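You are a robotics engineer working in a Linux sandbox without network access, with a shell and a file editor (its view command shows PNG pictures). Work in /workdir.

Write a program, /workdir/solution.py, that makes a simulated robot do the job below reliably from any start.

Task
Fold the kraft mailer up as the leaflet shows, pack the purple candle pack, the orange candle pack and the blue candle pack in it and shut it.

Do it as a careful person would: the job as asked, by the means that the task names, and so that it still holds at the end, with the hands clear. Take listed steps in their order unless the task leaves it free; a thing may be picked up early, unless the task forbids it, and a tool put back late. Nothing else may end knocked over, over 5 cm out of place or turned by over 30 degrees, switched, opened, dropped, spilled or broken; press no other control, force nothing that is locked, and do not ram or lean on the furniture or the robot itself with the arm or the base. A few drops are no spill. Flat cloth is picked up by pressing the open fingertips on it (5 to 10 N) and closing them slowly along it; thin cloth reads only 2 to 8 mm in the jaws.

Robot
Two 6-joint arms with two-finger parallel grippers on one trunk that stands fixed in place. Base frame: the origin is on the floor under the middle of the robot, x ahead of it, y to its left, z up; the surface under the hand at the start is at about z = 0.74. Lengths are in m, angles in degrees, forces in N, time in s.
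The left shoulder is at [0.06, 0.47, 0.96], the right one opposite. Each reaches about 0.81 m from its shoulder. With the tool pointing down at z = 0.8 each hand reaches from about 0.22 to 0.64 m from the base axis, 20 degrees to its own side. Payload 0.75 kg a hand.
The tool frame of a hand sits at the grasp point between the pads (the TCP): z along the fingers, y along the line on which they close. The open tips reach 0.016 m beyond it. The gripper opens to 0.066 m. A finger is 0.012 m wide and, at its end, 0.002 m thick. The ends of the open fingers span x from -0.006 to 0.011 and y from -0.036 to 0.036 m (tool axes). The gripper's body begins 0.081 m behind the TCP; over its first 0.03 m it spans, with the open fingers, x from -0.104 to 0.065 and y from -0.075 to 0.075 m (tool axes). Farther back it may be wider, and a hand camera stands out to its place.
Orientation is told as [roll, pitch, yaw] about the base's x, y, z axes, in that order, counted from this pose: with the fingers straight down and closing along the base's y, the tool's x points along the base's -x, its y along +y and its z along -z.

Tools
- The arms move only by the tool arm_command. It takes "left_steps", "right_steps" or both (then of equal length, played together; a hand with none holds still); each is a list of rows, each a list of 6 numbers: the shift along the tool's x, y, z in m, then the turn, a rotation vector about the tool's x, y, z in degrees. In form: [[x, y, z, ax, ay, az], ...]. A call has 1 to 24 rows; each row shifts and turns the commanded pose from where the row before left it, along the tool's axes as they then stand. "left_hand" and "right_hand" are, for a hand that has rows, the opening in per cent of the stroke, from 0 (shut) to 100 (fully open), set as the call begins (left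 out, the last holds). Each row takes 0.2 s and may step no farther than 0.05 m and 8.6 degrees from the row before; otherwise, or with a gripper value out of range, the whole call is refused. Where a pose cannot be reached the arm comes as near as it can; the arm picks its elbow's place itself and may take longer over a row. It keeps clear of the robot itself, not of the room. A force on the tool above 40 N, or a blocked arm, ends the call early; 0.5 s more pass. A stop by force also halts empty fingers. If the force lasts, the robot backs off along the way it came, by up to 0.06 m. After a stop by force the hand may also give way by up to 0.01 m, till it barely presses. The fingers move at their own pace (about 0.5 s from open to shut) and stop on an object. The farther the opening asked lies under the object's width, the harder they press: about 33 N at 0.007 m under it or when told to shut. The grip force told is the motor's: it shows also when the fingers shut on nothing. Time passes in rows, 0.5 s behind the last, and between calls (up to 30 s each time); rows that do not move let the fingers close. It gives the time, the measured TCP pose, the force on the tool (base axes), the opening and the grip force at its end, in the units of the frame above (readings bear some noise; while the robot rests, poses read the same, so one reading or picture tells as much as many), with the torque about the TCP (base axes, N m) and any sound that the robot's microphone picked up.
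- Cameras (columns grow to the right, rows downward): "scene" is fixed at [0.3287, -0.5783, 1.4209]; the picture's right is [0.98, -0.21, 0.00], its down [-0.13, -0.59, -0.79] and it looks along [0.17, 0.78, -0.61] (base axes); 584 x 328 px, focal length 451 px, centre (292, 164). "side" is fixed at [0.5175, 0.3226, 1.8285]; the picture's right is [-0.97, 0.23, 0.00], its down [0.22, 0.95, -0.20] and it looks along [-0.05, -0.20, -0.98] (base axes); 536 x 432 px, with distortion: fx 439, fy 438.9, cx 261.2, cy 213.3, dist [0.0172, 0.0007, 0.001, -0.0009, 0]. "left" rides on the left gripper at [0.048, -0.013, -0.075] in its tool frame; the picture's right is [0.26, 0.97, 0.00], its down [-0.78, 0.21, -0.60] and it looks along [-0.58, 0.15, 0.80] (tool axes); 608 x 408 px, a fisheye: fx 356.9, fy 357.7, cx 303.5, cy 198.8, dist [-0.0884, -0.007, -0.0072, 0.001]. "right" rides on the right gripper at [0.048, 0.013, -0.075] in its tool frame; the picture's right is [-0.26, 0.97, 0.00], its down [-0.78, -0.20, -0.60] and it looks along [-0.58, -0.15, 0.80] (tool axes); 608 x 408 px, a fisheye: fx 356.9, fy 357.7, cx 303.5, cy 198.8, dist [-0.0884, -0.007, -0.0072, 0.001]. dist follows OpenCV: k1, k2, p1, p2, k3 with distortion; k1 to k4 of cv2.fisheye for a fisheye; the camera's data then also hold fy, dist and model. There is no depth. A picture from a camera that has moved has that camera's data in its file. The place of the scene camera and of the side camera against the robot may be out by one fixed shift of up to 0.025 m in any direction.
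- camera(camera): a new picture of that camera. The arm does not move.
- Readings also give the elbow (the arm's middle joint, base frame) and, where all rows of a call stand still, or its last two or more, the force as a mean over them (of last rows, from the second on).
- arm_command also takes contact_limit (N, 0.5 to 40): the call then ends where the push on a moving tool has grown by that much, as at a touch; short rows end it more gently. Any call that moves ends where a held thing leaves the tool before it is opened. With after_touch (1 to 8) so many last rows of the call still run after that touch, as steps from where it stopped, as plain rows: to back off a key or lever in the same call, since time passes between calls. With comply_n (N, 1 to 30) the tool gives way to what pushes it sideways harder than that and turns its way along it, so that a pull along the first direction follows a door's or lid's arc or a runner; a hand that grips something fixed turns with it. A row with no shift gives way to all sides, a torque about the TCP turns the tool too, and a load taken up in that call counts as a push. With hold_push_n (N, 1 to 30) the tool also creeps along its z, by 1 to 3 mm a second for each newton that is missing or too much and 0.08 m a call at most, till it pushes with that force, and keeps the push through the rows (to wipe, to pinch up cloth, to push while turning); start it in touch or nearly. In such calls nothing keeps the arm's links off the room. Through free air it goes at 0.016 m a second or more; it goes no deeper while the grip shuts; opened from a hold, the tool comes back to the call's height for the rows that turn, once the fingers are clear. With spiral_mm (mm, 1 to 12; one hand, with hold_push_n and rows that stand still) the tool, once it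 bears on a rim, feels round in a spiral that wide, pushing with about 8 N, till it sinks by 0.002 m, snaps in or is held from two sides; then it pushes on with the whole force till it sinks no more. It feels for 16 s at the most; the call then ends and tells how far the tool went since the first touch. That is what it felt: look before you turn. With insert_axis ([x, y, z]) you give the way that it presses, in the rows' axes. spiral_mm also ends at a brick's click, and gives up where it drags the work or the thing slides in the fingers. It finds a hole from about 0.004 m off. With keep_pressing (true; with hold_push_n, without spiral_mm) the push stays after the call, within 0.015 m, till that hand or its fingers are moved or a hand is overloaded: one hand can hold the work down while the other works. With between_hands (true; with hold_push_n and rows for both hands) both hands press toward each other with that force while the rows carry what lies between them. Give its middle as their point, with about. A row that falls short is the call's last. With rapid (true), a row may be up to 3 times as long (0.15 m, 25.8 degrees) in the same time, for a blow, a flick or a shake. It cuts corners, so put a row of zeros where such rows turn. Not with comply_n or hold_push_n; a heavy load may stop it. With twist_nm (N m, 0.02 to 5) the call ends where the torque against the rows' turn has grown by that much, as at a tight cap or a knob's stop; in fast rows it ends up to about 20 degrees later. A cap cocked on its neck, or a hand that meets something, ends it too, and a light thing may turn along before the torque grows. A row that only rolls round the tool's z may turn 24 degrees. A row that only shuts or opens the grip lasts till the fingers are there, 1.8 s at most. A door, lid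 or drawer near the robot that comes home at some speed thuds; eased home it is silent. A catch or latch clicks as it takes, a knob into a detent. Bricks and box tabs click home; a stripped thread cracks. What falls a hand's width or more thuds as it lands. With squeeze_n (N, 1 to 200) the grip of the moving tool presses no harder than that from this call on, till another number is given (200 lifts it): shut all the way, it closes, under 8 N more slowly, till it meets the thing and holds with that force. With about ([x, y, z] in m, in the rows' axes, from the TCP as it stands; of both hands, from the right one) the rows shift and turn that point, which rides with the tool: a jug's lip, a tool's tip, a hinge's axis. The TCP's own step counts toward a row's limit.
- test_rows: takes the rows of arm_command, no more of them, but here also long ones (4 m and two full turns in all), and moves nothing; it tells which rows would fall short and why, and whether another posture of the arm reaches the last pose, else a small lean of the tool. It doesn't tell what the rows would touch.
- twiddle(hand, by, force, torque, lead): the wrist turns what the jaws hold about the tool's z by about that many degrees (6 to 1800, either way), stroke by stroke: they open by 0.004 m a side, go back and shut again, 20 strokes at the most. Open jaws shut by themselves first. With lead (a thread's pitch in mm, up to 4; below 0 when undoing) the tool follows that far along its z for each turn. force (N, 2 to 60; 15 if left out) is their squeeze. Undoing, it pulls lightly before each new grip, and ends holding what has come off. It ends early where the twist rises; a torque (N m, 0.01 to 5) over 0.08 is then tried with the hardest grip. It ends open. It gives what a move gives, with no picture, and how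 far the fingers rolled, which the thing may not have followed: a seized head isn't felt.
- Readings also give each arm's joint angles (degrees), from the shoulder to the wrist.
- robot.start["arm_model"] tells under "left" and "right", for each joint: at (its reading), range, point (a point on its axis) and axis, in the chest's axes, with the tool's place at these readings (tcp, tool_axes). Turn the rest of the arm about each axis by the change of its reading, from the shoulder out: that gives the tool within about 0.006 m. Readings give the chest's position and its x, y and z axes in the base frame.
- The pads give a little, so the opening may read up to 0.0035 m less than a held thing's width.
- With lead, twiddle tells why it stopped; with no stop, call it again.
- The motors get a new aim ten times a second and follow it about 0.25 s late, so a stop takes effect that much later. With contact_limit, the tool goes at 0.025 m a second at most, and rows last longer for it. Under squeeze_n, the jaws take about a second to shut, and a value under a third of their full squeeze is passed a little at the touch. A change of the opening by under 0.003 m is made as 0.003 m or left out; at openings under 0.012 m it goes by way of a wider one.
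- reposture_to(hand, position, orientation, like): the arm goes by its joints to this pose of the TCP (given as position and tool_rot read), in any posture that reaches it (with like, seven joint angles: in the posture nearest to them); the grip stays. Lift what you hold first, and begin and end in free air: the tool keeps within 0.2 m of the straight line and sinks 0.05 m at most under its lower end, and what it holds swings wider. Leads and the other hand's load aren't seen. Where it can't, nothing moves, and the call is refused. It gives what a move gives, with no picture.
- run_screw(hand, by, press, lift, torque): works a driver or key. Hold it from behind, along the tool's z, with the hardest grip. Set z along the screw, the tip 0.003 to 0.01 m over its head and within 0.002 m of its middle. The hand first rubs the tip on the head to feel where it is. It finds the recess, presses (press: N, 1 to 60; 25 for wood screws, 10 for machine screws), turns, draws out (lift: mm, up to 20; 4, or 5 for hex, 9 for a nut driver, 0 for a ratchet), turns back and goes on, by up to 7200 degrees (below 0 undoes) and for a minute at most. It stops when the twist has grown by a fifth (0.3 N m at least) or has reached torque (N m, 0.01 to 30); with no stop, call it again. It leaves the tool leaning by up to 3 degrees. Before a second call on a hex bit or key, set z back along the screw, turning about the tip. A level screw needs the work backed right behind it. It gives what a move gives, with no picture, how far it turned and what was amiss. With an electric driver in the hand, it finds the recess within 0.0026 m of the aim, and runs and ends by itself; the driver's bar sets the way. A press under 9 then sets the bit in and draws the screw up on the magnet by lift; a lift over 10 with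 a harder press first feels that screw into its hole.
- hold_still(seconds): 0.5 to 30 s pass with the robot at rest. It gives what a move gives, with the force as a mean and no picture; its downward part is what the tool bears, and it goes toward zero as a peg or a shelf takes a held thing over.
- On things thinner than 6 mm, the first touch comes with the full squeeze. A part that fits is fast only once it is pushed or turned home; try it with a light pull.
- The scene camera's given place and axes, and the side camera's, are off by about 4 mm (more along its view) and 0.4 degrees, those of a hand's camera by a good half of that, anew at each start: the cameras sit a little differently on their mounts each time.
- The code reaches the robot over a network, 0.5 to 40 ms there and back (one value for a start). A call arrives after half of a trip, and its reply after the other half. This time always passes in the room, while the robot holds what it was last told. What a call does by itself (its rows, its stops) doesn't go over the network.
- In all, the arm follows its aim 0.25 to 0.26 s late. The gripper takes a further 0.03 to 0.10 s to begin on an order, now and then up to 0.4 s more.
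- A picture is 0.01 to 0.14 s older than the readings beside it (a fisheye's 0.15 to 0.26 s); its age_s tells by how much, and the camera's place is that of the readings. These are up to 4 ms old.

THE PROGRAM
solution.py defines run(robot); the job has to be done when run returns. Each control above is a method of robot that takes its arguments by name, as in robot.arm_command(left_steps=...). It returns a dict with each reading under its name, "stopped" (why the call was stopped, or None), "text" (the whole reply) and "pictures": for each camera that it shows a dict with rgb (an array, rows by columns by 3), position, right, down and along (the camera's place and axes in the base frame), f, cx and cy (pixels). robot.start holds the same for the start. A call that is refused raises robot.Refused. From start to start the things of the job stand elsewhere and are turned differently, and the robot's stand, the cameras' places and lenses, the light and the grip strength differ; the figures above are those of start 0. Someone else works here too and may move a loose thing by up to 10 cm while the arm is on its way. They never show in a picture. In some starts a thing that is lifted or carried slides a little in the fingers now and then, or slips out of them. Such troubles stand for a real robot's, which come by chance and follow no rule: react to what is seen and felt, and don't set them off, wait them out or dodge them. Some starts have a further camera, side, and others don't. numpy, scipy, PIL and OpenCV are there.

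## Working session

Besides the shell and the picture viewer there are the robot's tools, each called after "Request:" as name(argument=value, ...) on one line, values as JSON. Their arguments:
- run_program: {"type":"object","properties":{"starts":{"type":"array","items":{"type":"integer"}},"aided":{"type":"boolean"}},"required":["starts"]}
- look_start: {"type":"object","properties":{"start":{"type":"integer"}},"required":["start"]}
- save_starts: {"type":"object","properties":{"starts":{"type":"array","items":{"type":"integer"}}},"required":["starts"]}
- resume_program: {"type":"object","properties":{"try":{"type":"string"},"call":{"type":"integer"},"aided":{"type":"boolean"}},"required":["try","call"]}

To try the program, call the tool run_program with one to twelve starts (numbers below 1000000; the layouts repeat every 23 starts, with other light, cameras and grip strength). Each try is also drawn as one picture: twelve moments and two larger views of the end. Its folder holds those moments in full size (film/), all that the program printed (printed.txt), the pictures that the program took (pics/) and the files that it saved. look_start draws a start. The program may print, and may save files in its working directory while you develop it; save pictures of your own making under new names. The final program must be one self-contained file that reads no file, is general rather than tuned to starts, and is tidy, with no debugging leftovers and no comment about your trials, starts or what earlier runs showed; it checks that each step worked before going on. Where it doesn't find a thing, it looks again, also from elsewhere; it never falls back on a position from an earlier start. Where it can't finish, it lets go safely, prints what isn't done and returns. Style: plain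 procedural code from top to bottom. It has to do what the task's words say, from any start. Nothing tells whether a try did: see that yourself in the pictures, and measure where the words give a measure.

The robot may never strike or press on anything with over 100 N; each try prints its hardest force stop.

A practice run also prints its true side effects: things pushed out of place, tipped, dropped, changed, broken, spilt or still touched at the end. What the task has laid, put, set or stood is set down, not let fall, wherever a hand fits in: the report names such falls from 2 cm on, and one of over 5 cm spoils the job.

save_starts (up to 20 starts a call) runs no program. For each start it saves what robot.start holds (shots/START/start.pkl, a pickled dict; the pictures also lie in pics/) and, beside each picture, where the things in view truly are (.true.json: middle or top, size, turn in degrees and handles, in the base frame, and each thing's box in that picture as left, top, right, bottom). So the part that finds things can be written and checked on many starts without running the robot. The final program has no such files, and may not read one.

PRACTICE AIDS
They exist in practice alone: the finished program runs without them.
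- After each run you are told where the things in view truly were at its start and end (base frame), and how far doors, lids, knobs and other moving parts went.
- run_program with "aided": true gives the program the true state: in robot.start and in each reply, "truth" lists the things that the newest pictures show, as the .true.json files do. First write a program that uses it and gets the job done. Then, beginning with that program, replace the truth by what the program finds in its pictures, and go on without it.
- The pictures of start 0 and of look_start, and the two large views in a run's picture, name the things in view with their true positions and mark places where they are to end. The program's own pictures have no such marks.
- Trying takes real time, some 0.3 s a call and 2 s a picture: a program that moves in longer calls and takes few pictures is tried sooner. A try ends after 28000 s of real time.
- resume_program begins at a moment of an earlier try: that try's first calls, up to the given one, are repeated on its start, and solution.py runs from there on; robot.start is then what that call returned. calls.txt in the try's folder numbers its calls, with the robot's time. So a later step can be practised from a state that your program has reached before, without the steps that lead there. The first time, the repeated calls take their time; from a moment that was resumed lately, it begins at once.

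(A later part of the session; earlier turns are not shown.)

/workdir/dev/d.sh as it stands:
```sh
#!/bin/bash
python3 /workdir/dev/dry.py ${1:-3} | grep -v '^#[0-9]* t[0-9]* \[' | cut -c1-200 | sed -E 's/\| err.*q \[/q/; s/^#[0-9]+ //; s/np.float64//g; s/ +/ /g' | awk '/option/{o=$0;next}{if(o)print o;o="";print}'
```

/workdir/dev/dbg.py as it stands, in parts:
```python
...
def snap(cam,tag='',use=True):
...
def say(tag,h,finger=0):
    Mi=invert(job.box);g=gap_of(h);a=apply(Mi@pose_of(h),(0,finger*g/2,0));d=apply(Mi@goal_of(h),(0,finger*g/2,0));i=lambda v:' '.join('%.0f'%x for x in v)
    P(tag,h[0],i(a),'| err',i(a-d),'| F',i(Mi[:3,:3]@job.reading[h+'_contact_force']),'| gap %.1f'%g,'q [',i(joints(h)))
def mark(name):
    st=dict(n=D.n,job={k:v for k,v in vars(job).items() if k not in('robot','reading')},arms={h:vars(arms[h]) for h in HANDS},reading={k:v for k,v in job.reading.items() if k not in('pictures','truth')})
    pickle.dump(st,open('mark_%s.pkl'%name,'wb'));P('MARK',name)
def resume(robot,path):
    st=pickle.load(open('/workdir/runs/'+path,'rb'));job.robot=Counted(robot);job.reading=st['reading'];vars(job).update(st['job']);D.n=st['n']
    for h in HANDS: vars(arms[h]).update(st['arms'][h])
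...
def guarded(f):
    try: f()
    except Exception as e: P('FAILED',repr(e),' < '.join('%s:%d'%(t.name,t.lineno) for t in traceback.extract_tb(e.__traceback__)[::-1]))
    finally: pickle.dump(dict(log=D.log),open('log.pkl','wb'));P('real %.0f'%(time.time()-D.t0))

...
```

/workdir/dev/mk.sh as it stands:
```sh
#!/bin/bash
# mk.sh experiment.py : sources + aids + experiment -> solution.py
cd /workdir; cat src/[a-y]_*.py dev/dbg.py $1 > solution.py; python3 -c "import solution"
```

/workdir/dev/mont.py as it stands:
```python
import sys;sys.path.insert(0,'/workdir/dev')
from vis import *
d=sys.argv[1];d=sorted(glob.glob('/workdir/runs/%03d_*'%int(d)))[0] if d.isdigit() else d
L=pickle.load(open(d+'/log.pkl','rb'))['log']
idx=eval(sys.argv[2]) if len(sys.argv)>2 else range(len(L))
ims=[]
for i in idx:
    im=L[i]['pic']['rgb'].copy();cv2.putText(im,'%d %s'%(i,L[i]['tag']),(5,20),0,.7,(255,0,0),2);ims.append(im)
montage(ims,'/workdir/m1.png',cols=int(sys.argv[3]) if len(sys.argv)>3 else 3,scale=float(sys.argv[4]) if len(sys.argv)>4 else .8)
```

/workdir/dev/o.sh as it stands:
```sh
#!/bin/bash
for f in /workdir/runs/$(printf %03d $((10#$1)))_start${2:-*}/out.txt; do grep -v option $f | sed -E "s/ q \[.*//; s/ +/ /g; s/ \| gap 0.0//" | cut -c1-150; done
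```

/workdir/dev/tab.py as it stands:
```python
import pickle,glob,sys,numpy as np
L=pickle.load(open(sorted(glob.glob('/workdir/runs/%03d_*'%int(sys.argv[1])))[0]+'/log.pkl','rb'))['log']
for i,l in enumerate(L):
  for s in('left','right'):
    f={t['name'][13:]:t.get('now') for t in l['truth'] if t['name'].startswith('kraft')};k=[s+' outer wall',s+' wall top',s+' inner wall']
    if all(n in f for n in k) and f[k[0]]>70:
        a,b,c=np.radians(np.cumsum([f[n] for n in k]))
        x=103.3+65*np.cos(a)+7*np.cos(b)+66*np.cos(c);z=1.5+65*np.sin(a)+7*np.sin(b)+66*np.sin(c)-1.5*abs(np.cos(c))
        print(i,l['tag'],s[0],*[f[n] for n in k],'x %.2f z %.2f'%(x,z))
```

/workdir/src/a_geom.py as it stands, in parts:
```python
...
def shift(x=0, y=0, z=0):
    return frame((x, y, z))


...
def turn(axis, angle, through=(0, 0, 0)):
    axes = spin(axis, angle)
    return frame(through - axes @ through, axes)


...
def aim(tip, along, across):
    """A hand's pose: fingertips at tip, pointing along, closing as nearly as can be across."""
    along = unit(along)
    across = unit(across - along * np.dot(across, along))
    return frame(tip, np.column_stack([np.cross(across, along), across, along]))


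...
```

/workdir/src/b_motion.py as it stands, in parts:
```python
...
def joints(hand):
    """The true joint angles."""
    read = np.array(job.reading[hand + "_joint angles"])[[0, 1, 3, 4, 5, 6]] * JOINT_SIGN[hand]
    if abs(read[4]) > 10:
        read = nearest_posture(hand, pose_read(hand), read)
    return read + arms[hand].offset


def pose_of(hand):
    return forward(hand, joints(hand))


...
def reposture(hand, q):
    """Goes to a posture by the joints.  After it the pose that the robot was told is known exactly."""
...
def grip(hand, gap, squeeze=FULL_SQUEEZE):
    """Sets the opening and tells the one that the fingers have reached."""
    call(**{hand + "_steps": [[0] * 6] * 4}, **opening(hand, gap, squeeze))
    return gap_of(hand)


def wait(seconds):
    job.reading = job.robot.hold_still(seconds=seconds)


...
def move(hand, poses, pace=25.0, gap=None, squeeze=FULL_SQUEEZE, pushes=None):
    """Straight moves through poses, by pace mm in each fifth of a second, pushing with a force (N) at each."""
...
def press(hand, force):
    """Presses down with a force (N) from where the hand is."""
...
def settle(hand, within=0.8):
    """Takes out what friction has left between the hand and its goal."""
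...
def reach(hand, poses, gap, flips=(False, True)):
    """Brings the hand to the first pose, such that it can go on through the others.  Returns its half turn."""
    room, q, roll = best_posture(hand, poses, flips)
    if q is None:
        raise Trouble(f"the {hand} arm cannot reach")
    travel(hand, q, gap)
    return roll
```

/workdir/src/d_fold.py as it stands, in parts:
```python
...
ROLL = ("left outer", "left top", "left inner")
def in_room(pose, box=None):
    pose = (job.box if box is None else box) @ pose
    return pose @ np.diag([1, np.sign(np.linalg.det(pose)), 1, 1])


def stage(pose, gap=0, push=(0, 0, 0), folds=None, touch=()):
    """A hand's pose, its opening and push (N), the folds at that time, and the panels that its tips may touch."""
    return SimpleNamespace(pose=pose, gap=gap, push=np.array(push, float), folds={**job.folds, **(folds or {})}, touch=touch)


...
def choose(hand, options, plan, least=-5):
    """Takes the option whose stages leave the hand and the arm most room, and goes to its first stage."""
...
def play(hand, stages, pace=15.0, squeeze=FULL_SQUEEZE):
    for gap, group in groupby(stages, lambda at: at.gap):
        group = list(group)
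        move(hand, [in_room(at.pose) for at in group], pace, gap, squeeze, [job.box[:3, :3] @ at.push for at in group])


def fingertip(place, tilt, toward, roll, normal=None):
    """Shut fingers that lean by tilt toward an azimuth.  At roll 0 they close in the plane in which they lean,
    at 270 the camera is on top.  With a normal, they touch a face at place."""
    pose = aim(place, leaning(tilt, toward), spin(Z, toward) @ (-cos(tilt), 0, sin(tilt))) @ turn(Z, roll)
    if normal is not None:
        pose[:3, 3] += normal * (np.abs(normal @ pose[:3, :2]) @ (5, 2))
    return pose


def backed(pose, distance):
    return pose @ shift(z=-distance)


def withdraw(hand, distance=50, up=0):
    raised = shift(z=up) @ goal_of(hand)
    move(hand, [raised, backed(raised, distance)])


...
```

Request:
resume_program(try="060_start12", call=162, aided=true)

```text
start 12: the program ran to its end; ended at 403 s after 100 calls; force stops 0; side effects: mailer is still touched; picture: runs/065_start12/film.png
truly, at the start (base frame, m): kraft mailer middle [0.398, 0.108, 0.741], turned -59.0 degrees; candle pack middle [0.369, -0.212, 0.787], turned -88.0 degrees; kraft mailer inside top [0.401, 0.11, 0.743], turned -59.0 degrees; candle pack middle [0.433, -0.21, 0.787], turned -88.0 degrees; candle pack middle [0.497, -0.209, 0.787], turned -88.0 degrees; order rack middle [0.433, -0.21, 0.756], turned -88.0 degrees; kraft mailer right front ear middle [0.387, -0.042, 0.741], turned to -0.0 degrees (shut 90.0, open 0.0); kraft mailer front wall middle [0.323, 0.064, 0.741], turned to 0.0 degrees (shut 90.0, open 0.0); kraft mailer left front ear middle [0.261, 0.171, 0.741], turned to -0.0 degrees (shut 90.0, open 0.0); kraft mailer left outer wall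 middle [0.328, 0.225, 0.741], turned to -0.0 degrees (shut 90.0, open 0.0); kraft mailer right inner wall middle [0.503, -0.07, 0.741], turned to 0.0 degrees (shut 90.0, open 0.0); kraft mailer right wall top middle [0.485, -0.04, 0.741], turned to 0.0 degrees (shut 90.0, open 0.0); kraft mailer left wall top middle [0.31, 0.256, 0.741], turned to -0.0 degrees (shut 90.0, open 0.0); kraft mailer right outer wall middle [0.467, -0.009, 0.741], turned to -0.0 degrees (shut 90.0, open 0.0); kraft mailer back wall middle [0.472, 0.152, 0.741], turned to -0.0 degrees (shut 90.0, open 0.0); kraft mailer left back ear middle [0.408, 0.258, 0.741], turned to 0.0 degrees (shut 90.0, open 0.0)
truly, at the end (base frame, m): kraft mailer middle [0.379, 0.237, 0.741], turned -89.0 degrees; candle pack middle [0.369, -0.212, 0.787], turned -88.0 degrees; kraft mailer inside top [0.383, 0.238, 0.743], turned -89.0 degrees; candle pack middle [0.433, -0.21, 0.787], turned -88.0 degrees; candle pack middle [0.497, -0.209, 0.787], turned -88.0 degrees; kraft mailer right outer wall middle [0.382, 0.101, 0.742], turned to 0.4 degrees (shut 90.0, open 0.0); kraft mailer left wall top middle [0.376, 0.338, 0.808], turned to 69.4 degrees (shut 90.0, open 0.0); kraft mailer right front ear middle [0.32, 0.113, 0.772], turned to -10.0 degrees (shut 90.0, open 0.0); kraft mailer right back ear middle [0.449, 0.118, 0.771], turned to -25.0 degrees (shut 90.0, open 0.0); kraft mailer left front ear middle [0.342, 0.337, 0.775], turned to 89.5 degrees (shut 90.0, open 0.0); kraft mailer right wall top middle [0.383, 0.066, 0.742], turned to 1.1 degrees (shut 90.0, open 0.0); kraft mailer left inner wall middle [0.377, 0.334, 0.777], turned to 108.9 degrees (shut 90.0, open 0.0); kraft mailer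 left outer wall middle [0.376, 0.341, 0.774], turned to 89.8 degrees (shut 90.0, open 0.0); kraft mailer front wall middle [0.321, 0.236, 0.774], turned to 83.0 degrees (shut 90.0, open 0.0); kraft mailer back wall middle [0.436, 0.239, 0.774], turned to 83.8 degrees (shut 90.0, open 0.0); kraft mailer left back ear middle [0.41, 0.338, 0.775], turned to 89.5 degrees (shut 90.0, open 0.0)
truly, parts that move: kraft mailer right front ear turns from 90 (shut) to 0 (open) degrees: -0 at the start, -10.1 to -0 on the way, -10 at the end; kraft mailer front wall turns from 90 (shut) to 0 (open) degrees: 0 at the start, 0 to 88.1 on the way, 83 at the end; kraft mailer left front ear turns from 90 (shut) to 0 (open) degrees: -0 at the start, -2.8 to 172 on the way, 89.5 at the end; kraft mailer left outer wall turns from 90 (shut) to 0 (open) degrees: -0 at the start, -0 to 90.6 on the way, 89.8 at the end; kraft mailer right inner wall turns from 90 (shut) to 0 (open) degrees: 0 at the start, 0 to 0.2 on the way, 0.2 at the end; kraft mailer right wall top turns from 90 (shut) to 0 (open) degrees: 0 at the start, 0 to 1.4 on the way, 1.1 at the end; kraft mailer left wall top turns from 90 (shut) to 0 (open) degrees: -0 at the start, -0 to 87.5 on the way, 69.4 at the end; kraft mailer right outer wall turns from 90 (shut) to 0 (open) degrees: -0 at the start, -0 to 0.5 on the way, 0.4 at the end
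```

```bash
cd /workdir; dev/o.sh 65 | grep -v " scene "
```

```text
#167 t269 pin r 84 1 7 | err -1 1 1 | F 5 -2 26
#172 t283 ear l -68 37 20 | err -1 1 3 | F -2 2 -5
#174 t291 [0] held left (385 239 -92) fr=87 ba=80 Lfrea=-3 Lbaea=140 Lwi=10 Rfrea=-10 Rbaea=-25
#178 t294 [2] ear side (385 239 -92) fr=87 ba=80 Lfrea=-3 Lbaea=82 Lwi=10 Rfrea=-10 Rbaea=-25
#184 t306 nudge l -80 54 52 | err 0 1 2 | F -1 13 -5
#185 t306 [3] nudged side (381 240 -90) fr=87 ba=93 Lbaea=82 Lwi=10 Rfrea=-10 Rbaea=-25
#189 t308 [5] righted side (381 240 -90) fr=87 ba=92 Lbaea=82 Lwi=10 Rfrea=-10 Rbaea=-25
#195 t325 ear l -61 -52 55 | err 3 2 5 | F -0 -1 -0 | gap 10.9
#196 t325 [6] held left (381 240 -90) fr=84 ba=92 Lfrea=172 Lbaea=82 Rfrea=-10 Rbaea=-25
#200 t329 [8] ear side (381 240 -90) fr=85 ba=92 Lfrea=97 Lbaea=82 Lwi=10 Rfrea=-10 Rbaea=-25
#204 t338 nudge l -31 -56 51 | err -1 -1 1 | F -2 -6 2
#205 t338 [9] nudged side (381 240 -90) fr=88 ba=92 Lfrea=97 Lbaea=82 Rfrea=-10 Rbaea=-25
#209 t340 [11] righted side (381 240 -90) fr=87 ba=92 Lfrea=97 Lbaea=82 Rfrea=-10 Rbaea=-25
#209 t340 MARK ears
#220 t355 in l -217 -4 3 | err 4 -4 0 | F -7 -0 -4 | gap 29.4
#221 t359 arc l -197 -3 41 | err -4 -3 -0 | F -10 -5 8 | gap 30.0
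#222 t360 arc l -195 -3 42 | err -5 -3 -1 | F -10 -2 4 | gap 30.0
#225 t365 [12] raised left (381 238 -90) fr=87 ba=92 Lin=22 Rfrea=-10 Rbaea=-25
#225 t365 MARK raised
#231 t374 low l -252 -27 8 | err 0 -1 1 | F -2 3 -5
#232 t376 under l -225 -27 9 | err -4 -1 2 | F -7 3 -4
#233 t376 [13] under left (381 238 -90) fr=87 ba=92 Lin=23 Rfrea=-10 Rbaea=-25
#234 t378 carry l -196 -26 56 | err -1 0 1 | F -4 4 -6
#235 t378 [14] carry left (381 238 -90) fr=87 ba=91 Lou=12 Lto=9 Lin=40 Rfrea=-10 Rbaea=-25
#237 t380 carry l -164 -23 76 | err -1 -0 1 | F -4 4 -6 | gap 21.8
#238 t380 [15] carry left (381 238 -90) fr=87 ba=88 Lfrea=97 Lwi=10 Lou=41 Lto=12 Lin=44 Rfrea=-10 Rbaea=-25
#240 t382 carry l -143 -17 55 | err -1 0 3 | F -2 2 6 | gap 61.9
#241 t382 [16] carry left (379 237 -89) fr=87 ba=82 Lfrea=97 Lbaea=86 Lwi=16 Lou=74 Lto=10 Lin=40 Rfrea=-10 Rbaea=-25
#242 t383 carry l -114 -17 40 | err -3 0 3 | F -4 1 6 | gap 61.7
#243 t383 [17] carry left (379 237 -89) fr=87 ba=82 Lfrea=97 Lbaea=92 Lwi=16 Lou=91 Lto=27 Lin=48 Rfrea=-10 Rbaea=-25
#244 t383 [18] carried left (379 237 -89) fr=87 ba=82 Lfrea=97 Lbaea=92 Lwi=16 Lou=91 Lto=27 Lin=48 Rfrea=-10 Rbaea=-25
#249 t391 [19] straddled left (379 237 -89) fr=87 ba=84 Lfrea=89 Lbaea=89 Lou=89 Lto=86 Lin=80 Rfrea=-10 Rbaea=-25
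#249 t391 MARK straddled
#251 t394 shut l -92 -26 34 | err 5 -0 4 | F 6 1 -0 | gap 13.0
#252 t394 [20] shut left (379 237 -89) fr=87 ba=84 Lfrea=89 Lbaea=89 Lou=89 Lto=74 Lin=99 Rfrea=-10 Rbaea=-25
#255 t398 dragged l -94 -27 25 | err -1 -1 1 | F 1 3 9 | gap 11.1
#256 t398 [21] dragged left (379 237 -89) fr=83 ba=84 Lfrea=90 Lbaea=90 Lou=90 Lto=70 Lin=108 Rfrea=-10 Rbaea=-25
#260 t403 [22] rolled left (379 237 -89) fr=83 ba=84 Lfrea=90 Lbaea=90 Lou=90 Lto=69 Lin=109 Rfrea=-10 Rbaea=-25
#262 t403 [24] side (379 237 -89) fr=83 ba=84 Lfrea=90 Lbaea=90 Lou=90 Lto=69 Lin=109 Rfrea=-10 Rbaea=-25
#262 t403 MARK rolled
#262 t403 real 240
```

```bash
cd /workdir; python3 dev/tab.py 65 | tail -12; python3 dev/mont.py 65 "[14,15,16,17,19,20,21,22,24]" 3 0.7
```

```text
16 carry l 73.5 9.5 40.2 x 86.47 z 125.18
17 carry l 90.6 26.9 47.5 x 35.64 z 88.34
18 carried l 90.6 26.9 47.5 x 35.64 z 88.34
19 straddled l 89.0 86.1 79.8 x 80.27 z 2.98
20 shut l 89.3 73.6 98.9 x 87.99 z 3.01
21 dragged l 89.8 69.5 107.9 x 93.75 z 2.98
22 rolled l 89.8 69.4 108.9 x 94.79 z 2.97
23  l 89.8 69.4 108.9 x 94.79 z 2.97
24  l 89.8 69.4 108.9 x 94.79 z 2.97
```

View /workdir/m1.png

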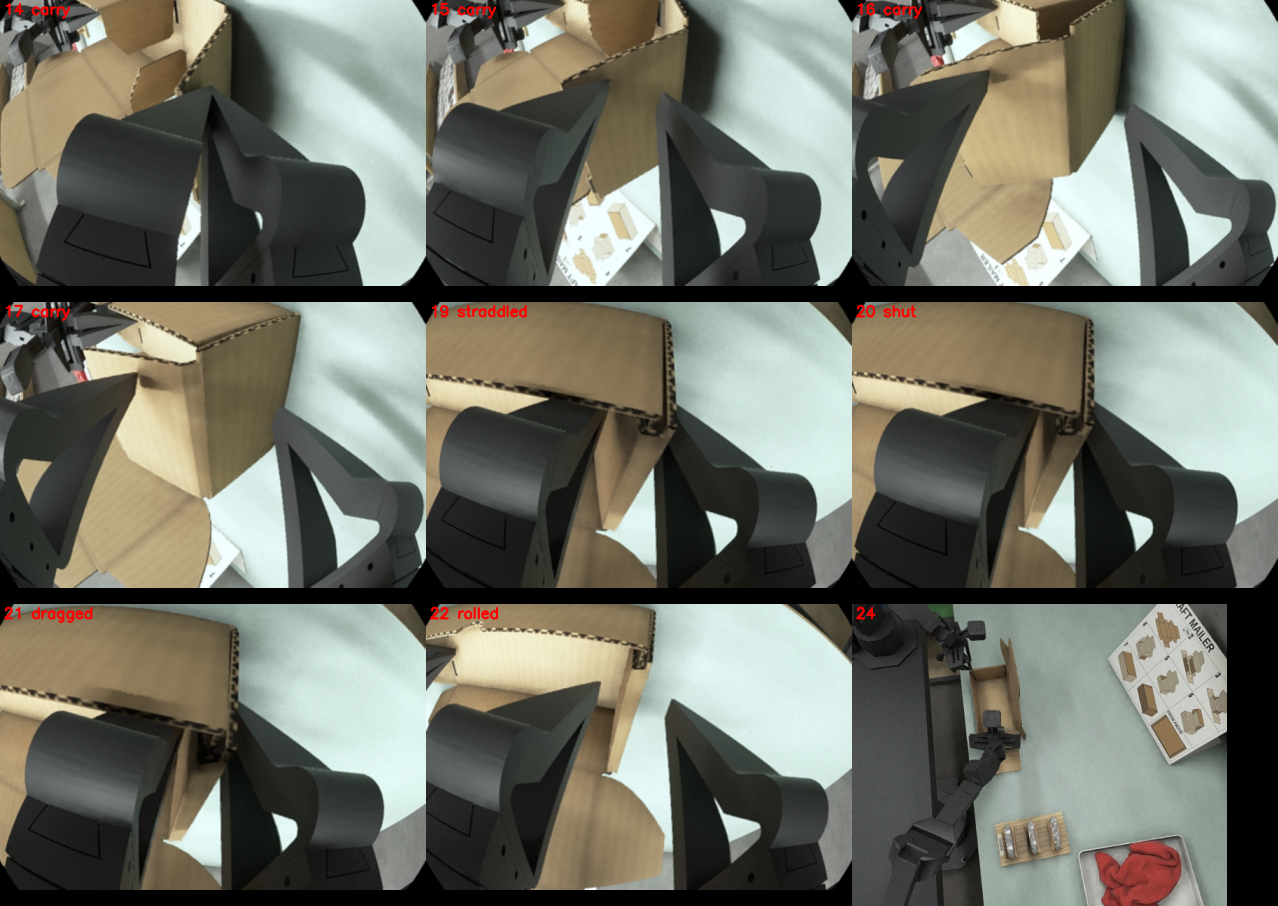

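```bash
cd /workdir; cat > dev/e24.py <<'E'

def run(robot):
    resume(robot,'065_start12/mark_straddled.pkl');guarded(go)
def see(tag=''): snap('scene',tag);snap('side',tag)
def go():
    def st(y,z,lean,gap=0): return in_room(turn(X,lean,(-98.5,y,z))@aim((-98.5,y,z),-Z,-X))
    move('left',[st(-14,30,21),st(-14,19,21)],6,22);say('low','left');snap('left','low',False)
    grip('left',0);wait(1);say('shut','left');snap('left','shut',False)
    grip('left',0,9);snap('left','eased',False)
    held=pose_of('left');reposture('left',joints('left'))
    move('left',[shift(z=-7)@held],3,pushes=[-14*Z]);say('dragged','left');snap('left','dragged',False)
    grip('left',30);snap('left','open',False);withdraw('left',80);snap('left','free');mark('tab')
    for y in (0,):
        top=lambda z: in_room(fingertip((-97.5,y,z),35,200,270,Z))
        reach('left',[top(100),top(66)],0,(False,))
        move('left',[top(76)],10);settle('left');say('over','left');move('left',[top(69)],3)
        for f in (8,14,20,26):
            press('left',f);say('press%d'%f,'left');snap('left','press',False)
        move('left',[top(72),top(100)],5);snap('left','free');see()
    mark('pressed')
E
dev/mk.sh dev/e24.py; dev/d.sh 12 | head -20
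```

```text
t393 low l -98 -14 19 q -30 15 139 55 13 -83
t395 shut l -98 -14 19 q -30 15 139 55 13 -83
t400 dragged l -99 -14 12 q -30 17 139 61 12 -89
t403 MARK tab
t414 over l -98 -0 79 q -4 10 136 118 -36 -61
t417 press8 l -98 0 72 q -4 11 136 116 -36 -59
t420 press14 l -98 0 72 q -4 11 136 116 -36 -59
t424 press20 l -98 0 72 q -4 11 136 116 -36 -59
t428 press26 l -98 0 72 q -4 11 136 116 -36 -59
t430 MARK pressed
t430 real 1
```

Request:
resume_program(try="065_start12", call=249, aided=true)

```text
start 12: the program ran to its end; ended at 427 s after 41 calls; force stops 0; side effects: mailer is still touched; picture: runs/066_start12/film.png
truly, at the start (base frame, m): kraft mailer middle [0.398, 0.108, 0.741], turned -59.0 degrees; candle pack middle [0.369, -0.212, 0.787], turned -88.0 degrees; kraft mailer inside top [0.401, 0.11, 0.743], turned -59.0 degrees; candle pack middle [0.433, -0.21, 0.787], turned -88.0 degrees; candle pack middle [0.497, -0.209, 0.787], turned -88.0 degrees; order rack middle [0.433, -0.21, 0.756], turned -88.0 degrees; kraft mailer right front ear middle [0.387, -0.042, 0.741], turned to -0.0 degrees (shut 90.0, open 0.0); kraft mailer front wall middle [0.323, 0.064, 0.741], turned to 0.0 degrees (shut 90.0, open 0.0); kraft mailer left front ear middle [0.261, 0.171, 0.741], turned to -0.0 degrees (shut 90.0, open 0.0); kraft mailer left outer wall middle [0.328, 0.225, 0.741], turned to -0.0 degrees (shut 90.0, open 0.0); kraft mailer right inner wall middle [0.503, -0.07, 0.741], turned to 0.0 degrees (shut 90.0, open 0.0); kraft mailer right wall top middle [0.485, -0.04, 0.741], turned to 0.0 degrees (shut 90.0, open 0.0); kraft mailer left wall top middle [0.31, 0.256, 0.741], turned to -0.0 degrees (shut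 90.0, open 0.0); kraft mailer right outer wall middle [0.467, -0.009, 0.741], turned to -0.0 degrees (shut 90.0, open 0.0); kraft mailer back wall middle [0.472, 0.152, 0.741], turned to -0.0 degrees (shut 90.0, open 0.0); kraft mailer left back ear middle [0.408, 0.258, 0.741], turned to 0.0 degrees (shut 90.0, open 0.0)
truly, at the end (base frame, m): kraft mailer middle [0.38, 0.238, 0.741], turned -89.0 degrees; candle pack middle [0.369, -0.212, 0.787], turned -88.0 degrees; kraft mailer inside top [0.384, 0.238, 0.743], turned -89.0 degrees; candle pack middle [0.433, -0.21, 0.787], turned -88.0 degrees; candle pack middle [0.497, -0.209, 0.787], turned -88.0 degrees; kraft mailer right outer wall middle [0.382, 0.102, 0.742], turned to 0.2 degrees (shut 90.0, open 0.0); kraft mailer left wall top middle [0.378, 0.339, 0.807], turned to 77.4 degrees (shut 90.0, open 0.0); kraft mailer right front ear middle [0.319, 0.114, 0.772], turned to -10.0 degrees (shut 90.0, open 0.0); kraft mailer left lid wing middle [0.438, 0.354, 0.859], turned to 15.9 degrees (shut 90.0, open 0.0); kraft mailer right back ear middle [0.449, 0.118, 0.771], turned to -25.0 degrees (shut 90.0, open 0.0); kraft mailer right wall top middle [0.382, 0.066, 0.742], turned to 1.1 degrees (shut 90.0, open 0.0); kraft mailer left inner wall middle [0.379, 0.335, 0.776], turned to 101.9 degrees (shut 90.0, open 0.0); kraft mailer left outer wall middle [0.378, 0.342, 0.774], turned to 89.6 degrees (shut 90.0, open 0.0); kraft mailer left front ear middle [0.344, 0.338, 0.775], turned to 89.4 degrees (shut 90.0, open 0.0); kraft mailer left back ear middle [0.412, 0.339, 0.775], turned to 89.4 degrees (shut 90.0, open 0.0); kraft mailer front wall middle [0.322, 0.238, 0.773], turned to 82.5 degrees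 (shut 90.0, open 0.0)
truly, parts that move: kraft mailer right front ear turns from 90 (shut) to 0 (open) degrees: -0 at the start, -10.1 to -0 on the way, -10 at the end; kraft mailer front wall turns from 90 (shut) to 0 (open) degrees: 0 at the start, 0 to 88.1 on the way, 82.5 at the end; kraft mailer left front ear turns from 90 (shut) to 0 (open) degrees: -0 at the start, -2.8 to 172 on the way, 89.4 at the end; kraft mailer left outer wall turns from 90 (shut) to 0 (open) degrees: -0 at the start, -0 to 90.6 on the way, 89.6 at the end; kraft mailer right inner wall turns from 90 (shut) to 0 (open) degrees: 0 at the start, 0 to 0.2 on the way, 0.2 at the end; kraft mailer right wall top turns from 90 (shut) to 0 (open) degrees: 0 at the start, 0 to 1.4 on the way, 1.1 at the end; kraft mailer left wall top turns from 90 (shut) to 0 (open) degrees: -0 at the start, -0 to 87.5 on the way, 77.4 at the end; kraft mailer right outer wall turns from 90 (shut) to 0 (open) degrees: -0 at the start, -0 to 0.3 on the way, 0.2 at the end
```

```bash
cd /workdir; dev/o.sh 66 | grep -v " scene "; python3 dev/tab.py 66
```

```text
#250 t393 low l -91 -15 24 | err 8 -1 5 | F 5 -1 6 | gap 22.7
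#251 t393 [0] low left (380 238 -89) fr=87 ba=84 Lfrea=89 Lbaea=89 Lou=89 Lto=85 Lin=81 Rfrea=-10 Rbaea=-25
#253 t396 shut l -96 -14 23 | err 3 -0 4 | F 2 -4 8 | gap 8.4
#254 t396 [1] shut left (380 238 -89) fr=86 ba=84 Lfrea=90 Lbaea=90 Lou=90 Lto=70 Lin=110 Rfrea=-10 Rbaea=-25
#256 t397 [2] eased left (380 238 -89) fr=86 ba=84 Lfrea=90 Lbaea=90 Lou=90 Lto=70 Lin=110 Rfrea=-10 Rbaea=-25
#258 t400 dragged l -96 -15 21 | err -0 -0 5 | F -3 -6 27 | gap 8.8
#259 t400 [3] dragged left (380 238 -89) fr=86 ba=84 Lfrea=90 Lbaea=90 Lou=90 Lto=78 Lin=102 Rfrea=-10 Rbaea=-25
#261 t401 [4] open left (380 238 -89) fr=82 ba=84 Lfrea=90 Lbaea=89 Lou=90 Lto=77 Lin=102 Rfrea=-10 Rbaea=-25
#263 t403 [5] free left (380 238 -89) fr=82 ba=84 Lfrea=90 Lbaea=89 Lou=90 Lto=77 Lin=102 Rfrea=-10 Rbaea=-25
#263 t403 MARK tab
#271 t414 over l -96 0 79 | err 2 0 0 | F 0 -6 2
#275 t418 press8 l -100 -6 65 | err -3 -6 -7 | F 0 1 6
#276 t418 [6] press left (380 238 -89) fr=82 ba=84 Lfrea=90 Lbaea=90 Lwi=16 Lou=90 Lto=77 Lin=102 Rfrea=-10 Rbaea=-25
#279 t420 press14 l -100 -6 65 | err -3 -6 -7 | F -2 2 14
#280 t420 [7] press left (380 238 -89) fr=82 ba=84 Lfrea=90 Lbaea=90 Lwi=16 Lou=90 Lto=77 Lin=102 Rfrea=-10 Rbaea=-25
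#282 t423 press20 l -101 -6 65 | err -3 -6 -7 | F -2 -2 18
#283 t423 [8] press left (380 238 -89) fr=82 ba=84 Lfrea=90 Lbaea=90 Lwi=16 Lou=90 Lto=77 Lin=102 Rfrea=-10 Rbaea=-25
#285 t425 press26 l -101 -6 64 | err -4 -6 -8 | F -2 2 24
#286 t425 [9] press left (380 238 -89) fr=82 ba=84 Lfrea=90 Lbaea=90 Lwi=16 Lou=90 Lto=77 Lin=102 Rfrea=-10 Rbaea=-25
#288 t427 [10] free left (380 238 -89) fr=82 ba=84 Lfrea=89 Lbaea=89 Lwi=16 Lou=90 Lto=77 Lin=102 Rfrea=-10 Rbaea=-25
#290 t427 [12] side (380 238 -89) fr=82 ba=84 Lfrea=89 Lbaea=89 Lwi=16 Lou=90 Lto=77 Lin=102 Rfrea=-10 Rbaea=-25
#290 t427 MARK pressed
#290 t427 real 205
0 low l 89.0 85.0 81.4 x 80.84 z 2.97
1 shut l 90.0 69.7 110.4 x 96.85 z 2.93
2 eased l 89.9 70.4 109.6 x 96.71 z 2.86
3 dragged l 89.9 78.0 102.3 x 96.80 z 1.96
4 open l 89.6 77.4 101.8 x 95.55 z 2.06
5 free l 89.6 77.4 101.8 x 95.55 z 2.06
6 press l 89.7 77.4 101.8 x 95.55 z 2.05
7 press l 89.7 77.4 101.8 x 95.55 z 2.05
8 press l 89.8 77.4 101.8 x 95.55 z 2.03
9 press l 90.0 77.4 101.8 x 95.55 z 2.01
10 free l 89.6 77.4 101.9 x 95.67 z 2.06
11  l 89.6 77.4 101.9 x 95.67 z 2.06
12  l 89.6 77.4 101.9 x 95.67 z 2.06
```

```bash
cd /workdir; python3 dev/mont.py 66 "[3,5,9,10]" 2 1.0
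```

```text
(no output)
```

View /workdir/m1.png

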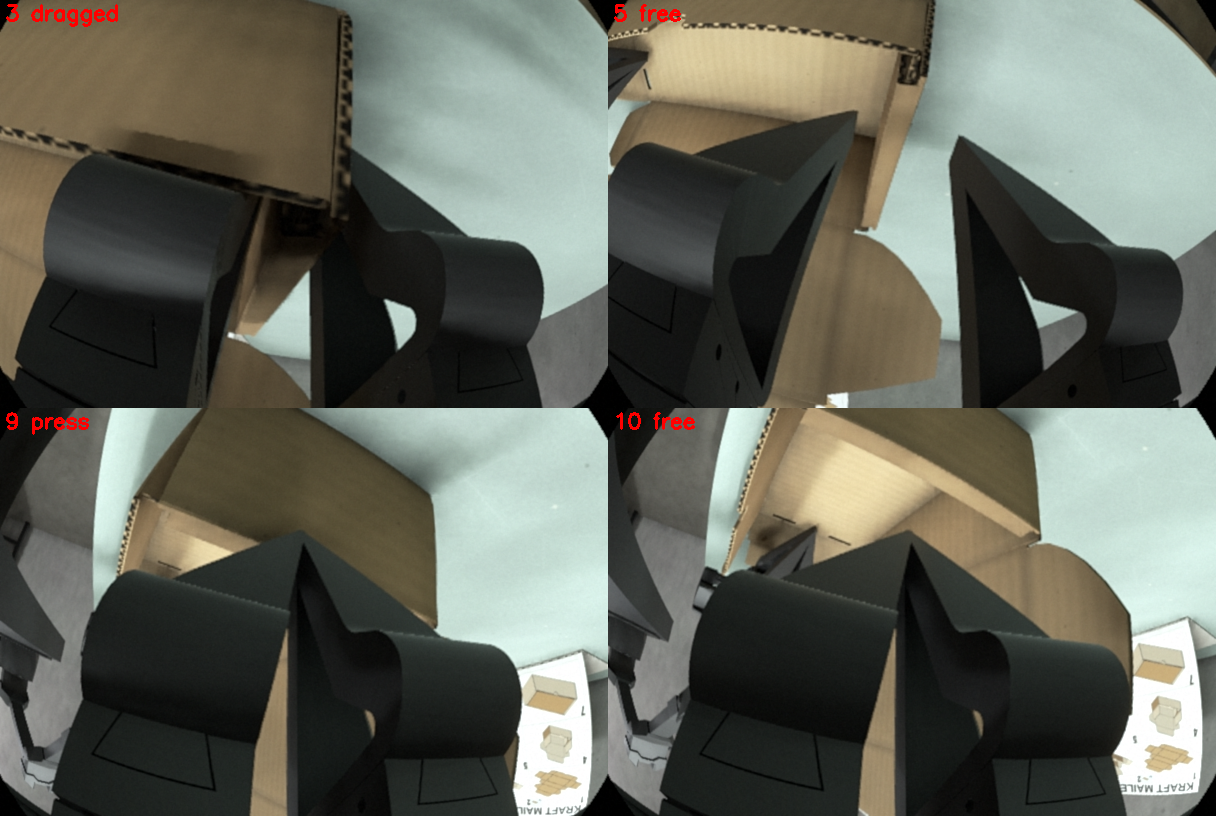

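```bash
cd /workdir; sed -i 's/at 270 the camera is on top/at 270 the camera is underneath/' src/d_fold.py; cat > dev/e24.py <<'E'

def run(robot):
    resume(robot,'066_start12/mark_tab.pkl');guarded(go)
def see(tag=''): snap('scene',tag);snap('side',tag)
def go():
    def plan(y,tilt,toward):
        def at(z):
            pose=fingertip((-95.5,y,z),tilt,toward,270)@shift(x=-10.6,z=20)
            return stage(pose,touch=ROLL)
        return [stage(backed(at(90).pose,30)),at(90),at(76),at(69)]
    st=choose('left',product((-8,-16),(50,44),(190,200,180)),plan)
    play('left',st[1:3],10);say('over','left');play('left',st[3:],3)
    for f in (8,14,20,26):
        press('left',f);say('press%d'%f,'left');snap('left','press',False)
    play('left',st[2:0:-1],5);snap('left','free');see()
    mark('pressed')
E
dev/mk.sh dev/e24.py; dev/d.sh 12 | head -20
```

```text
t403 option (-16, 44, 200) card 7 arm 36
t414 over l -75 -9 69 q -4 13 141 94 -39 -38
t417 press8 l -75 -9 62 q -4 15 141 92 -39 -36
t420 press14 l -75 -9 62 q -4 15 141 92 -39 -36
t424 press20 l -75 -9 62 q -4 15 141 92 -39 -36
t428 press26 l -75 -9 62 q -4 15 141 92 -39 -36
t430 MARK pressed
t430 real 1
```

Request:
resume_program(try="066_start12", call=263, aided=true)

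```text
start 12: the program ran to its end; ended at 422 s after 21 calls; force stops 0; side effects: mailer is still touched; picture: runs/067_start12/film.png
truly, at the start (base frame, m): kraft mailer middle [0.398, 0.108, 0.741], turned -59.0 degrees; candle pack middle [0.369, -0.212, 0.787], turned -88.0 degrees; kraft mailer inside top [0.401, 0.11, 0.743], turned -59.0 degrees; candle pack middle [0.433, -0.21, 0.787], turned -88.0 degrees; candle pack middle [0.497, -0.209, 0.787], turned -88.0 degrees; order rack middle [0.433, -0.21, 0.756], turned -88.0 degrees; kraft mailer right front ear middle [0.387, -0.042, 0.741], turned to -0.0 degrees (shut 90.0, open 0.0); kraft mailer front wall middle [0.323, 0.064, 0.741], turned to 0.0 degrees (shut 90.0, open 0.0); kraft mailer left front ear middle [0.261, 0.171, 0.741], turned to -0.0 degrees (shut 90.0, open 0.0); kraft mailer left outer wall middle [0.328, 0.225, 0.741], turned to -0.0 degrees (shut 90.0, open 0.0); kraft mailer right inner wall middle [0.503, -0.07, 0.741], turned to 0.0 degrees (shut 90.0, open 0.0); kraft mailer right wall top middle [0.485, -0.04, 0.741], turned to 0.0 degrees (shut 90.0, open 0.0); kraft mailer left wall top middle [0.31, 0.256, 0.741], turned to -0.0 degrees (shut 90.0, open 0.0); kraft mailer right outer wall middle [0.467, -0.009, 0.741], turned to -0.0 degrees (shut 90.0, open 0.0); kraft mailer back wall middle [0.472, 0.152, 0.741], turned to -0.0 degrees (shut 90.0, open 0.0); kraft mailer left back ear middle [0.408, 0.258, 0.741], turned to 0.0 degrees (shut 90.0, open 0.0)
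truly, at the end (base frame, m): kraft mailer middle [0.379, 0.239, 0.741], turned -89.0 degrees; candle pack middle [0.369, -0.212, 0.787], turned -88.0 degrees; kraft mailer inside top [0.383, 0.239, 0.743], turned -89.0 degrees; candle pack middle [0.433, -0.21, 0.787], turned -88.0 degrees; candle pack middle [0.497, -0.209, 0.787], turned -88.0 degrees; kraft mailer left wall top middle [0.377, 0.339, 0.806], turned to 93.8 degrees (shut 90.0, open 0.0); kraft mailer right outer wall middle [0.382, 0.103, 0.742], turned to 0.2 degrees (shut 90.0, open 0.0); kraft mailer right front ear middle [0.322, 0.114, 0.772], turned to -10.0 degrees (shut 90.0, open 0.0); kraft mailer left front ear middle [0.346, 0.338, 0.773], turned to 89.5 degrees (shut 90.0, open 0.0); kraft mailer left inner wall middle [0.377, 0.335, 0.774], turned to 85.5 degrees (shut 90.0, open 0.0); kraft mailer left outer wall middle [0.377, 0.342, 0.774], turned to 89.6 degrees (shut 90.0, open 0.0); kraft mailer right back ear middle [0.447, 0.118, 0.772], turned to -25.0 degrees (shut 90.0, open 0.0); kraft mailer left lid wing middle [0.428, 0.355, 0.859], turned to 15.9 degrees (shut 90.0, open 0.0); kraft mailer right wall top middle [0.383, 0.067, 0.742], turned to 1.1 degrees (shut 90.0, open 0.0); kraft mailer left back ear middle [0.409, 0.339, 0.773], turned to 89.5 degrees (shut 90.0, open 0.0); kraft mailer front wall middle [0.324, 0.238, 0.774], turned to 88.0 degrees (shut 90.0, open 0.0)
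truly, parts that move: kraft mailer right front ear turns from 90 (shut) to 0 (open) degrees: -0 at the start, -10.1 to -0 on the way, -10 at the end; kraft mailer front wall turns from 90 (shut) to 0 (open) degrees: 0 at the start, 0 to 88 on the way, 88 at the end; kraft mailer left front ear turns from 90 (shut) to 0 (open) degrees: -0 at the start, -0 to 90 on the way, 89.5 at the end; kraft mailer left outer wall turns from 90 (shut) to 0 (open) degrees: -0 at the start, -0 to 90 on the way, 89.6 at the end; kraft mailer right inner wall turns from 90 (shut) to 0 (open) degrees: 0 at the start, 0 to 0.2 on the way, 0.2 at the end; kraft mailer right wall top turns from 90 (shut) to 0 (open) degrees: 0 at the start, 0 to 1.1 on the way, 1.1 at the end; kraft mailer left wall top turns from 90 (shut) to 0 (open) degrees: -0 at the start, -0 to 94.9 on the way, 93.8 at the end; kraft mailer right outer wall turns from 90 (shut) to 0 (open) degrees: -0 at the start, -0 to 0.3 on the way, 0.2 at the end
```

```bash
cd /workdir; dev/o.sh 67 | grep -v " scene "; python3 dev/tab.py 67
```

```text
#268 t413 over l -75 -10 71 | err -0 -1 2 | F -1 -1 2
#270 t414 !! arm_command None ['heard: click, click']
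#270 t415 press8 l -75 -9 64 | err 1 -1 2 | F -0 -0 8
#271 t415 [0] press left (380 238 -89) fr=82 ba=84 Lfrea=90 Lbaea=89 Lwi=16 Lou=90 Lto=80 Lin=99 Rfrea=-10 Rbaea=-25
#272 t416 press14 l -74 -9 64 | err 1 -1 2 | F 1 -1 14
#273 t416 [1] press left (380 238 -89) fr=88 ba=88 Lfrea=90 Lbaea=90 Lwi=16 Lou=90 Lto=83 Lin=97 Rfrea=-10 Rbaea=-25
#276 t418 press20 l -75 -9 63 | err 1 -1 1 | F 3 1 18
#277 t418 [2] press left (380 238 -89) fr=88 ba=88 Lfrea=90 Lbaea=90 Lwi=16 Lou=90 Lto=95 Lin=86 Rfrea=-10 Rbaea=-25
#279 t420 press26 l -75 -9 63 | err 1 -1 1 | F 3 1 28
#280 t420 [3] press left (380 238 -89) fr=88 ba=88 Lfrea=90 Lbaea=90 Lwi=16 Lou=90 Lto=95 Lin=86 Rfrea=-10 Rbaea=-25
#282 t422 [4] free left (379 239 -89) fr=88 ba=88 Lfrea=90 Lbaea=90 Lwi=16 Lou=90 Lto=94 Lin=86 Rfrea=-10 Rbaea=-25
#284 t422 [6] side (379 239 -89) fr=88 ba=88 Lfrea=90 Lbaea=90 Lwi=16 Lou=90 Lto=94 Lin=86 Rfrea=-10 Rbaea=-25
#284 t422 MARK pressed
#284 t422 real 43
0 press l 89.6 80.4 98.9 x 95.59 z 1.70
1 press l 89.8 83.2 97.1 x 96.69 z 1.35
2 press l 89.6 94.9 85.5 x 96.78 z -0.05
3 press l 89.6 94.9 85.5 x 96.78 z -0.05
4 free l 89.6 93.8 85.5 x 95.50 z 0.07
5  l 89.6 93.8 85.5 x 95.50 z 0.07
6  l 89.6 93.8 85.5 x 95.50 z 0.07
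```

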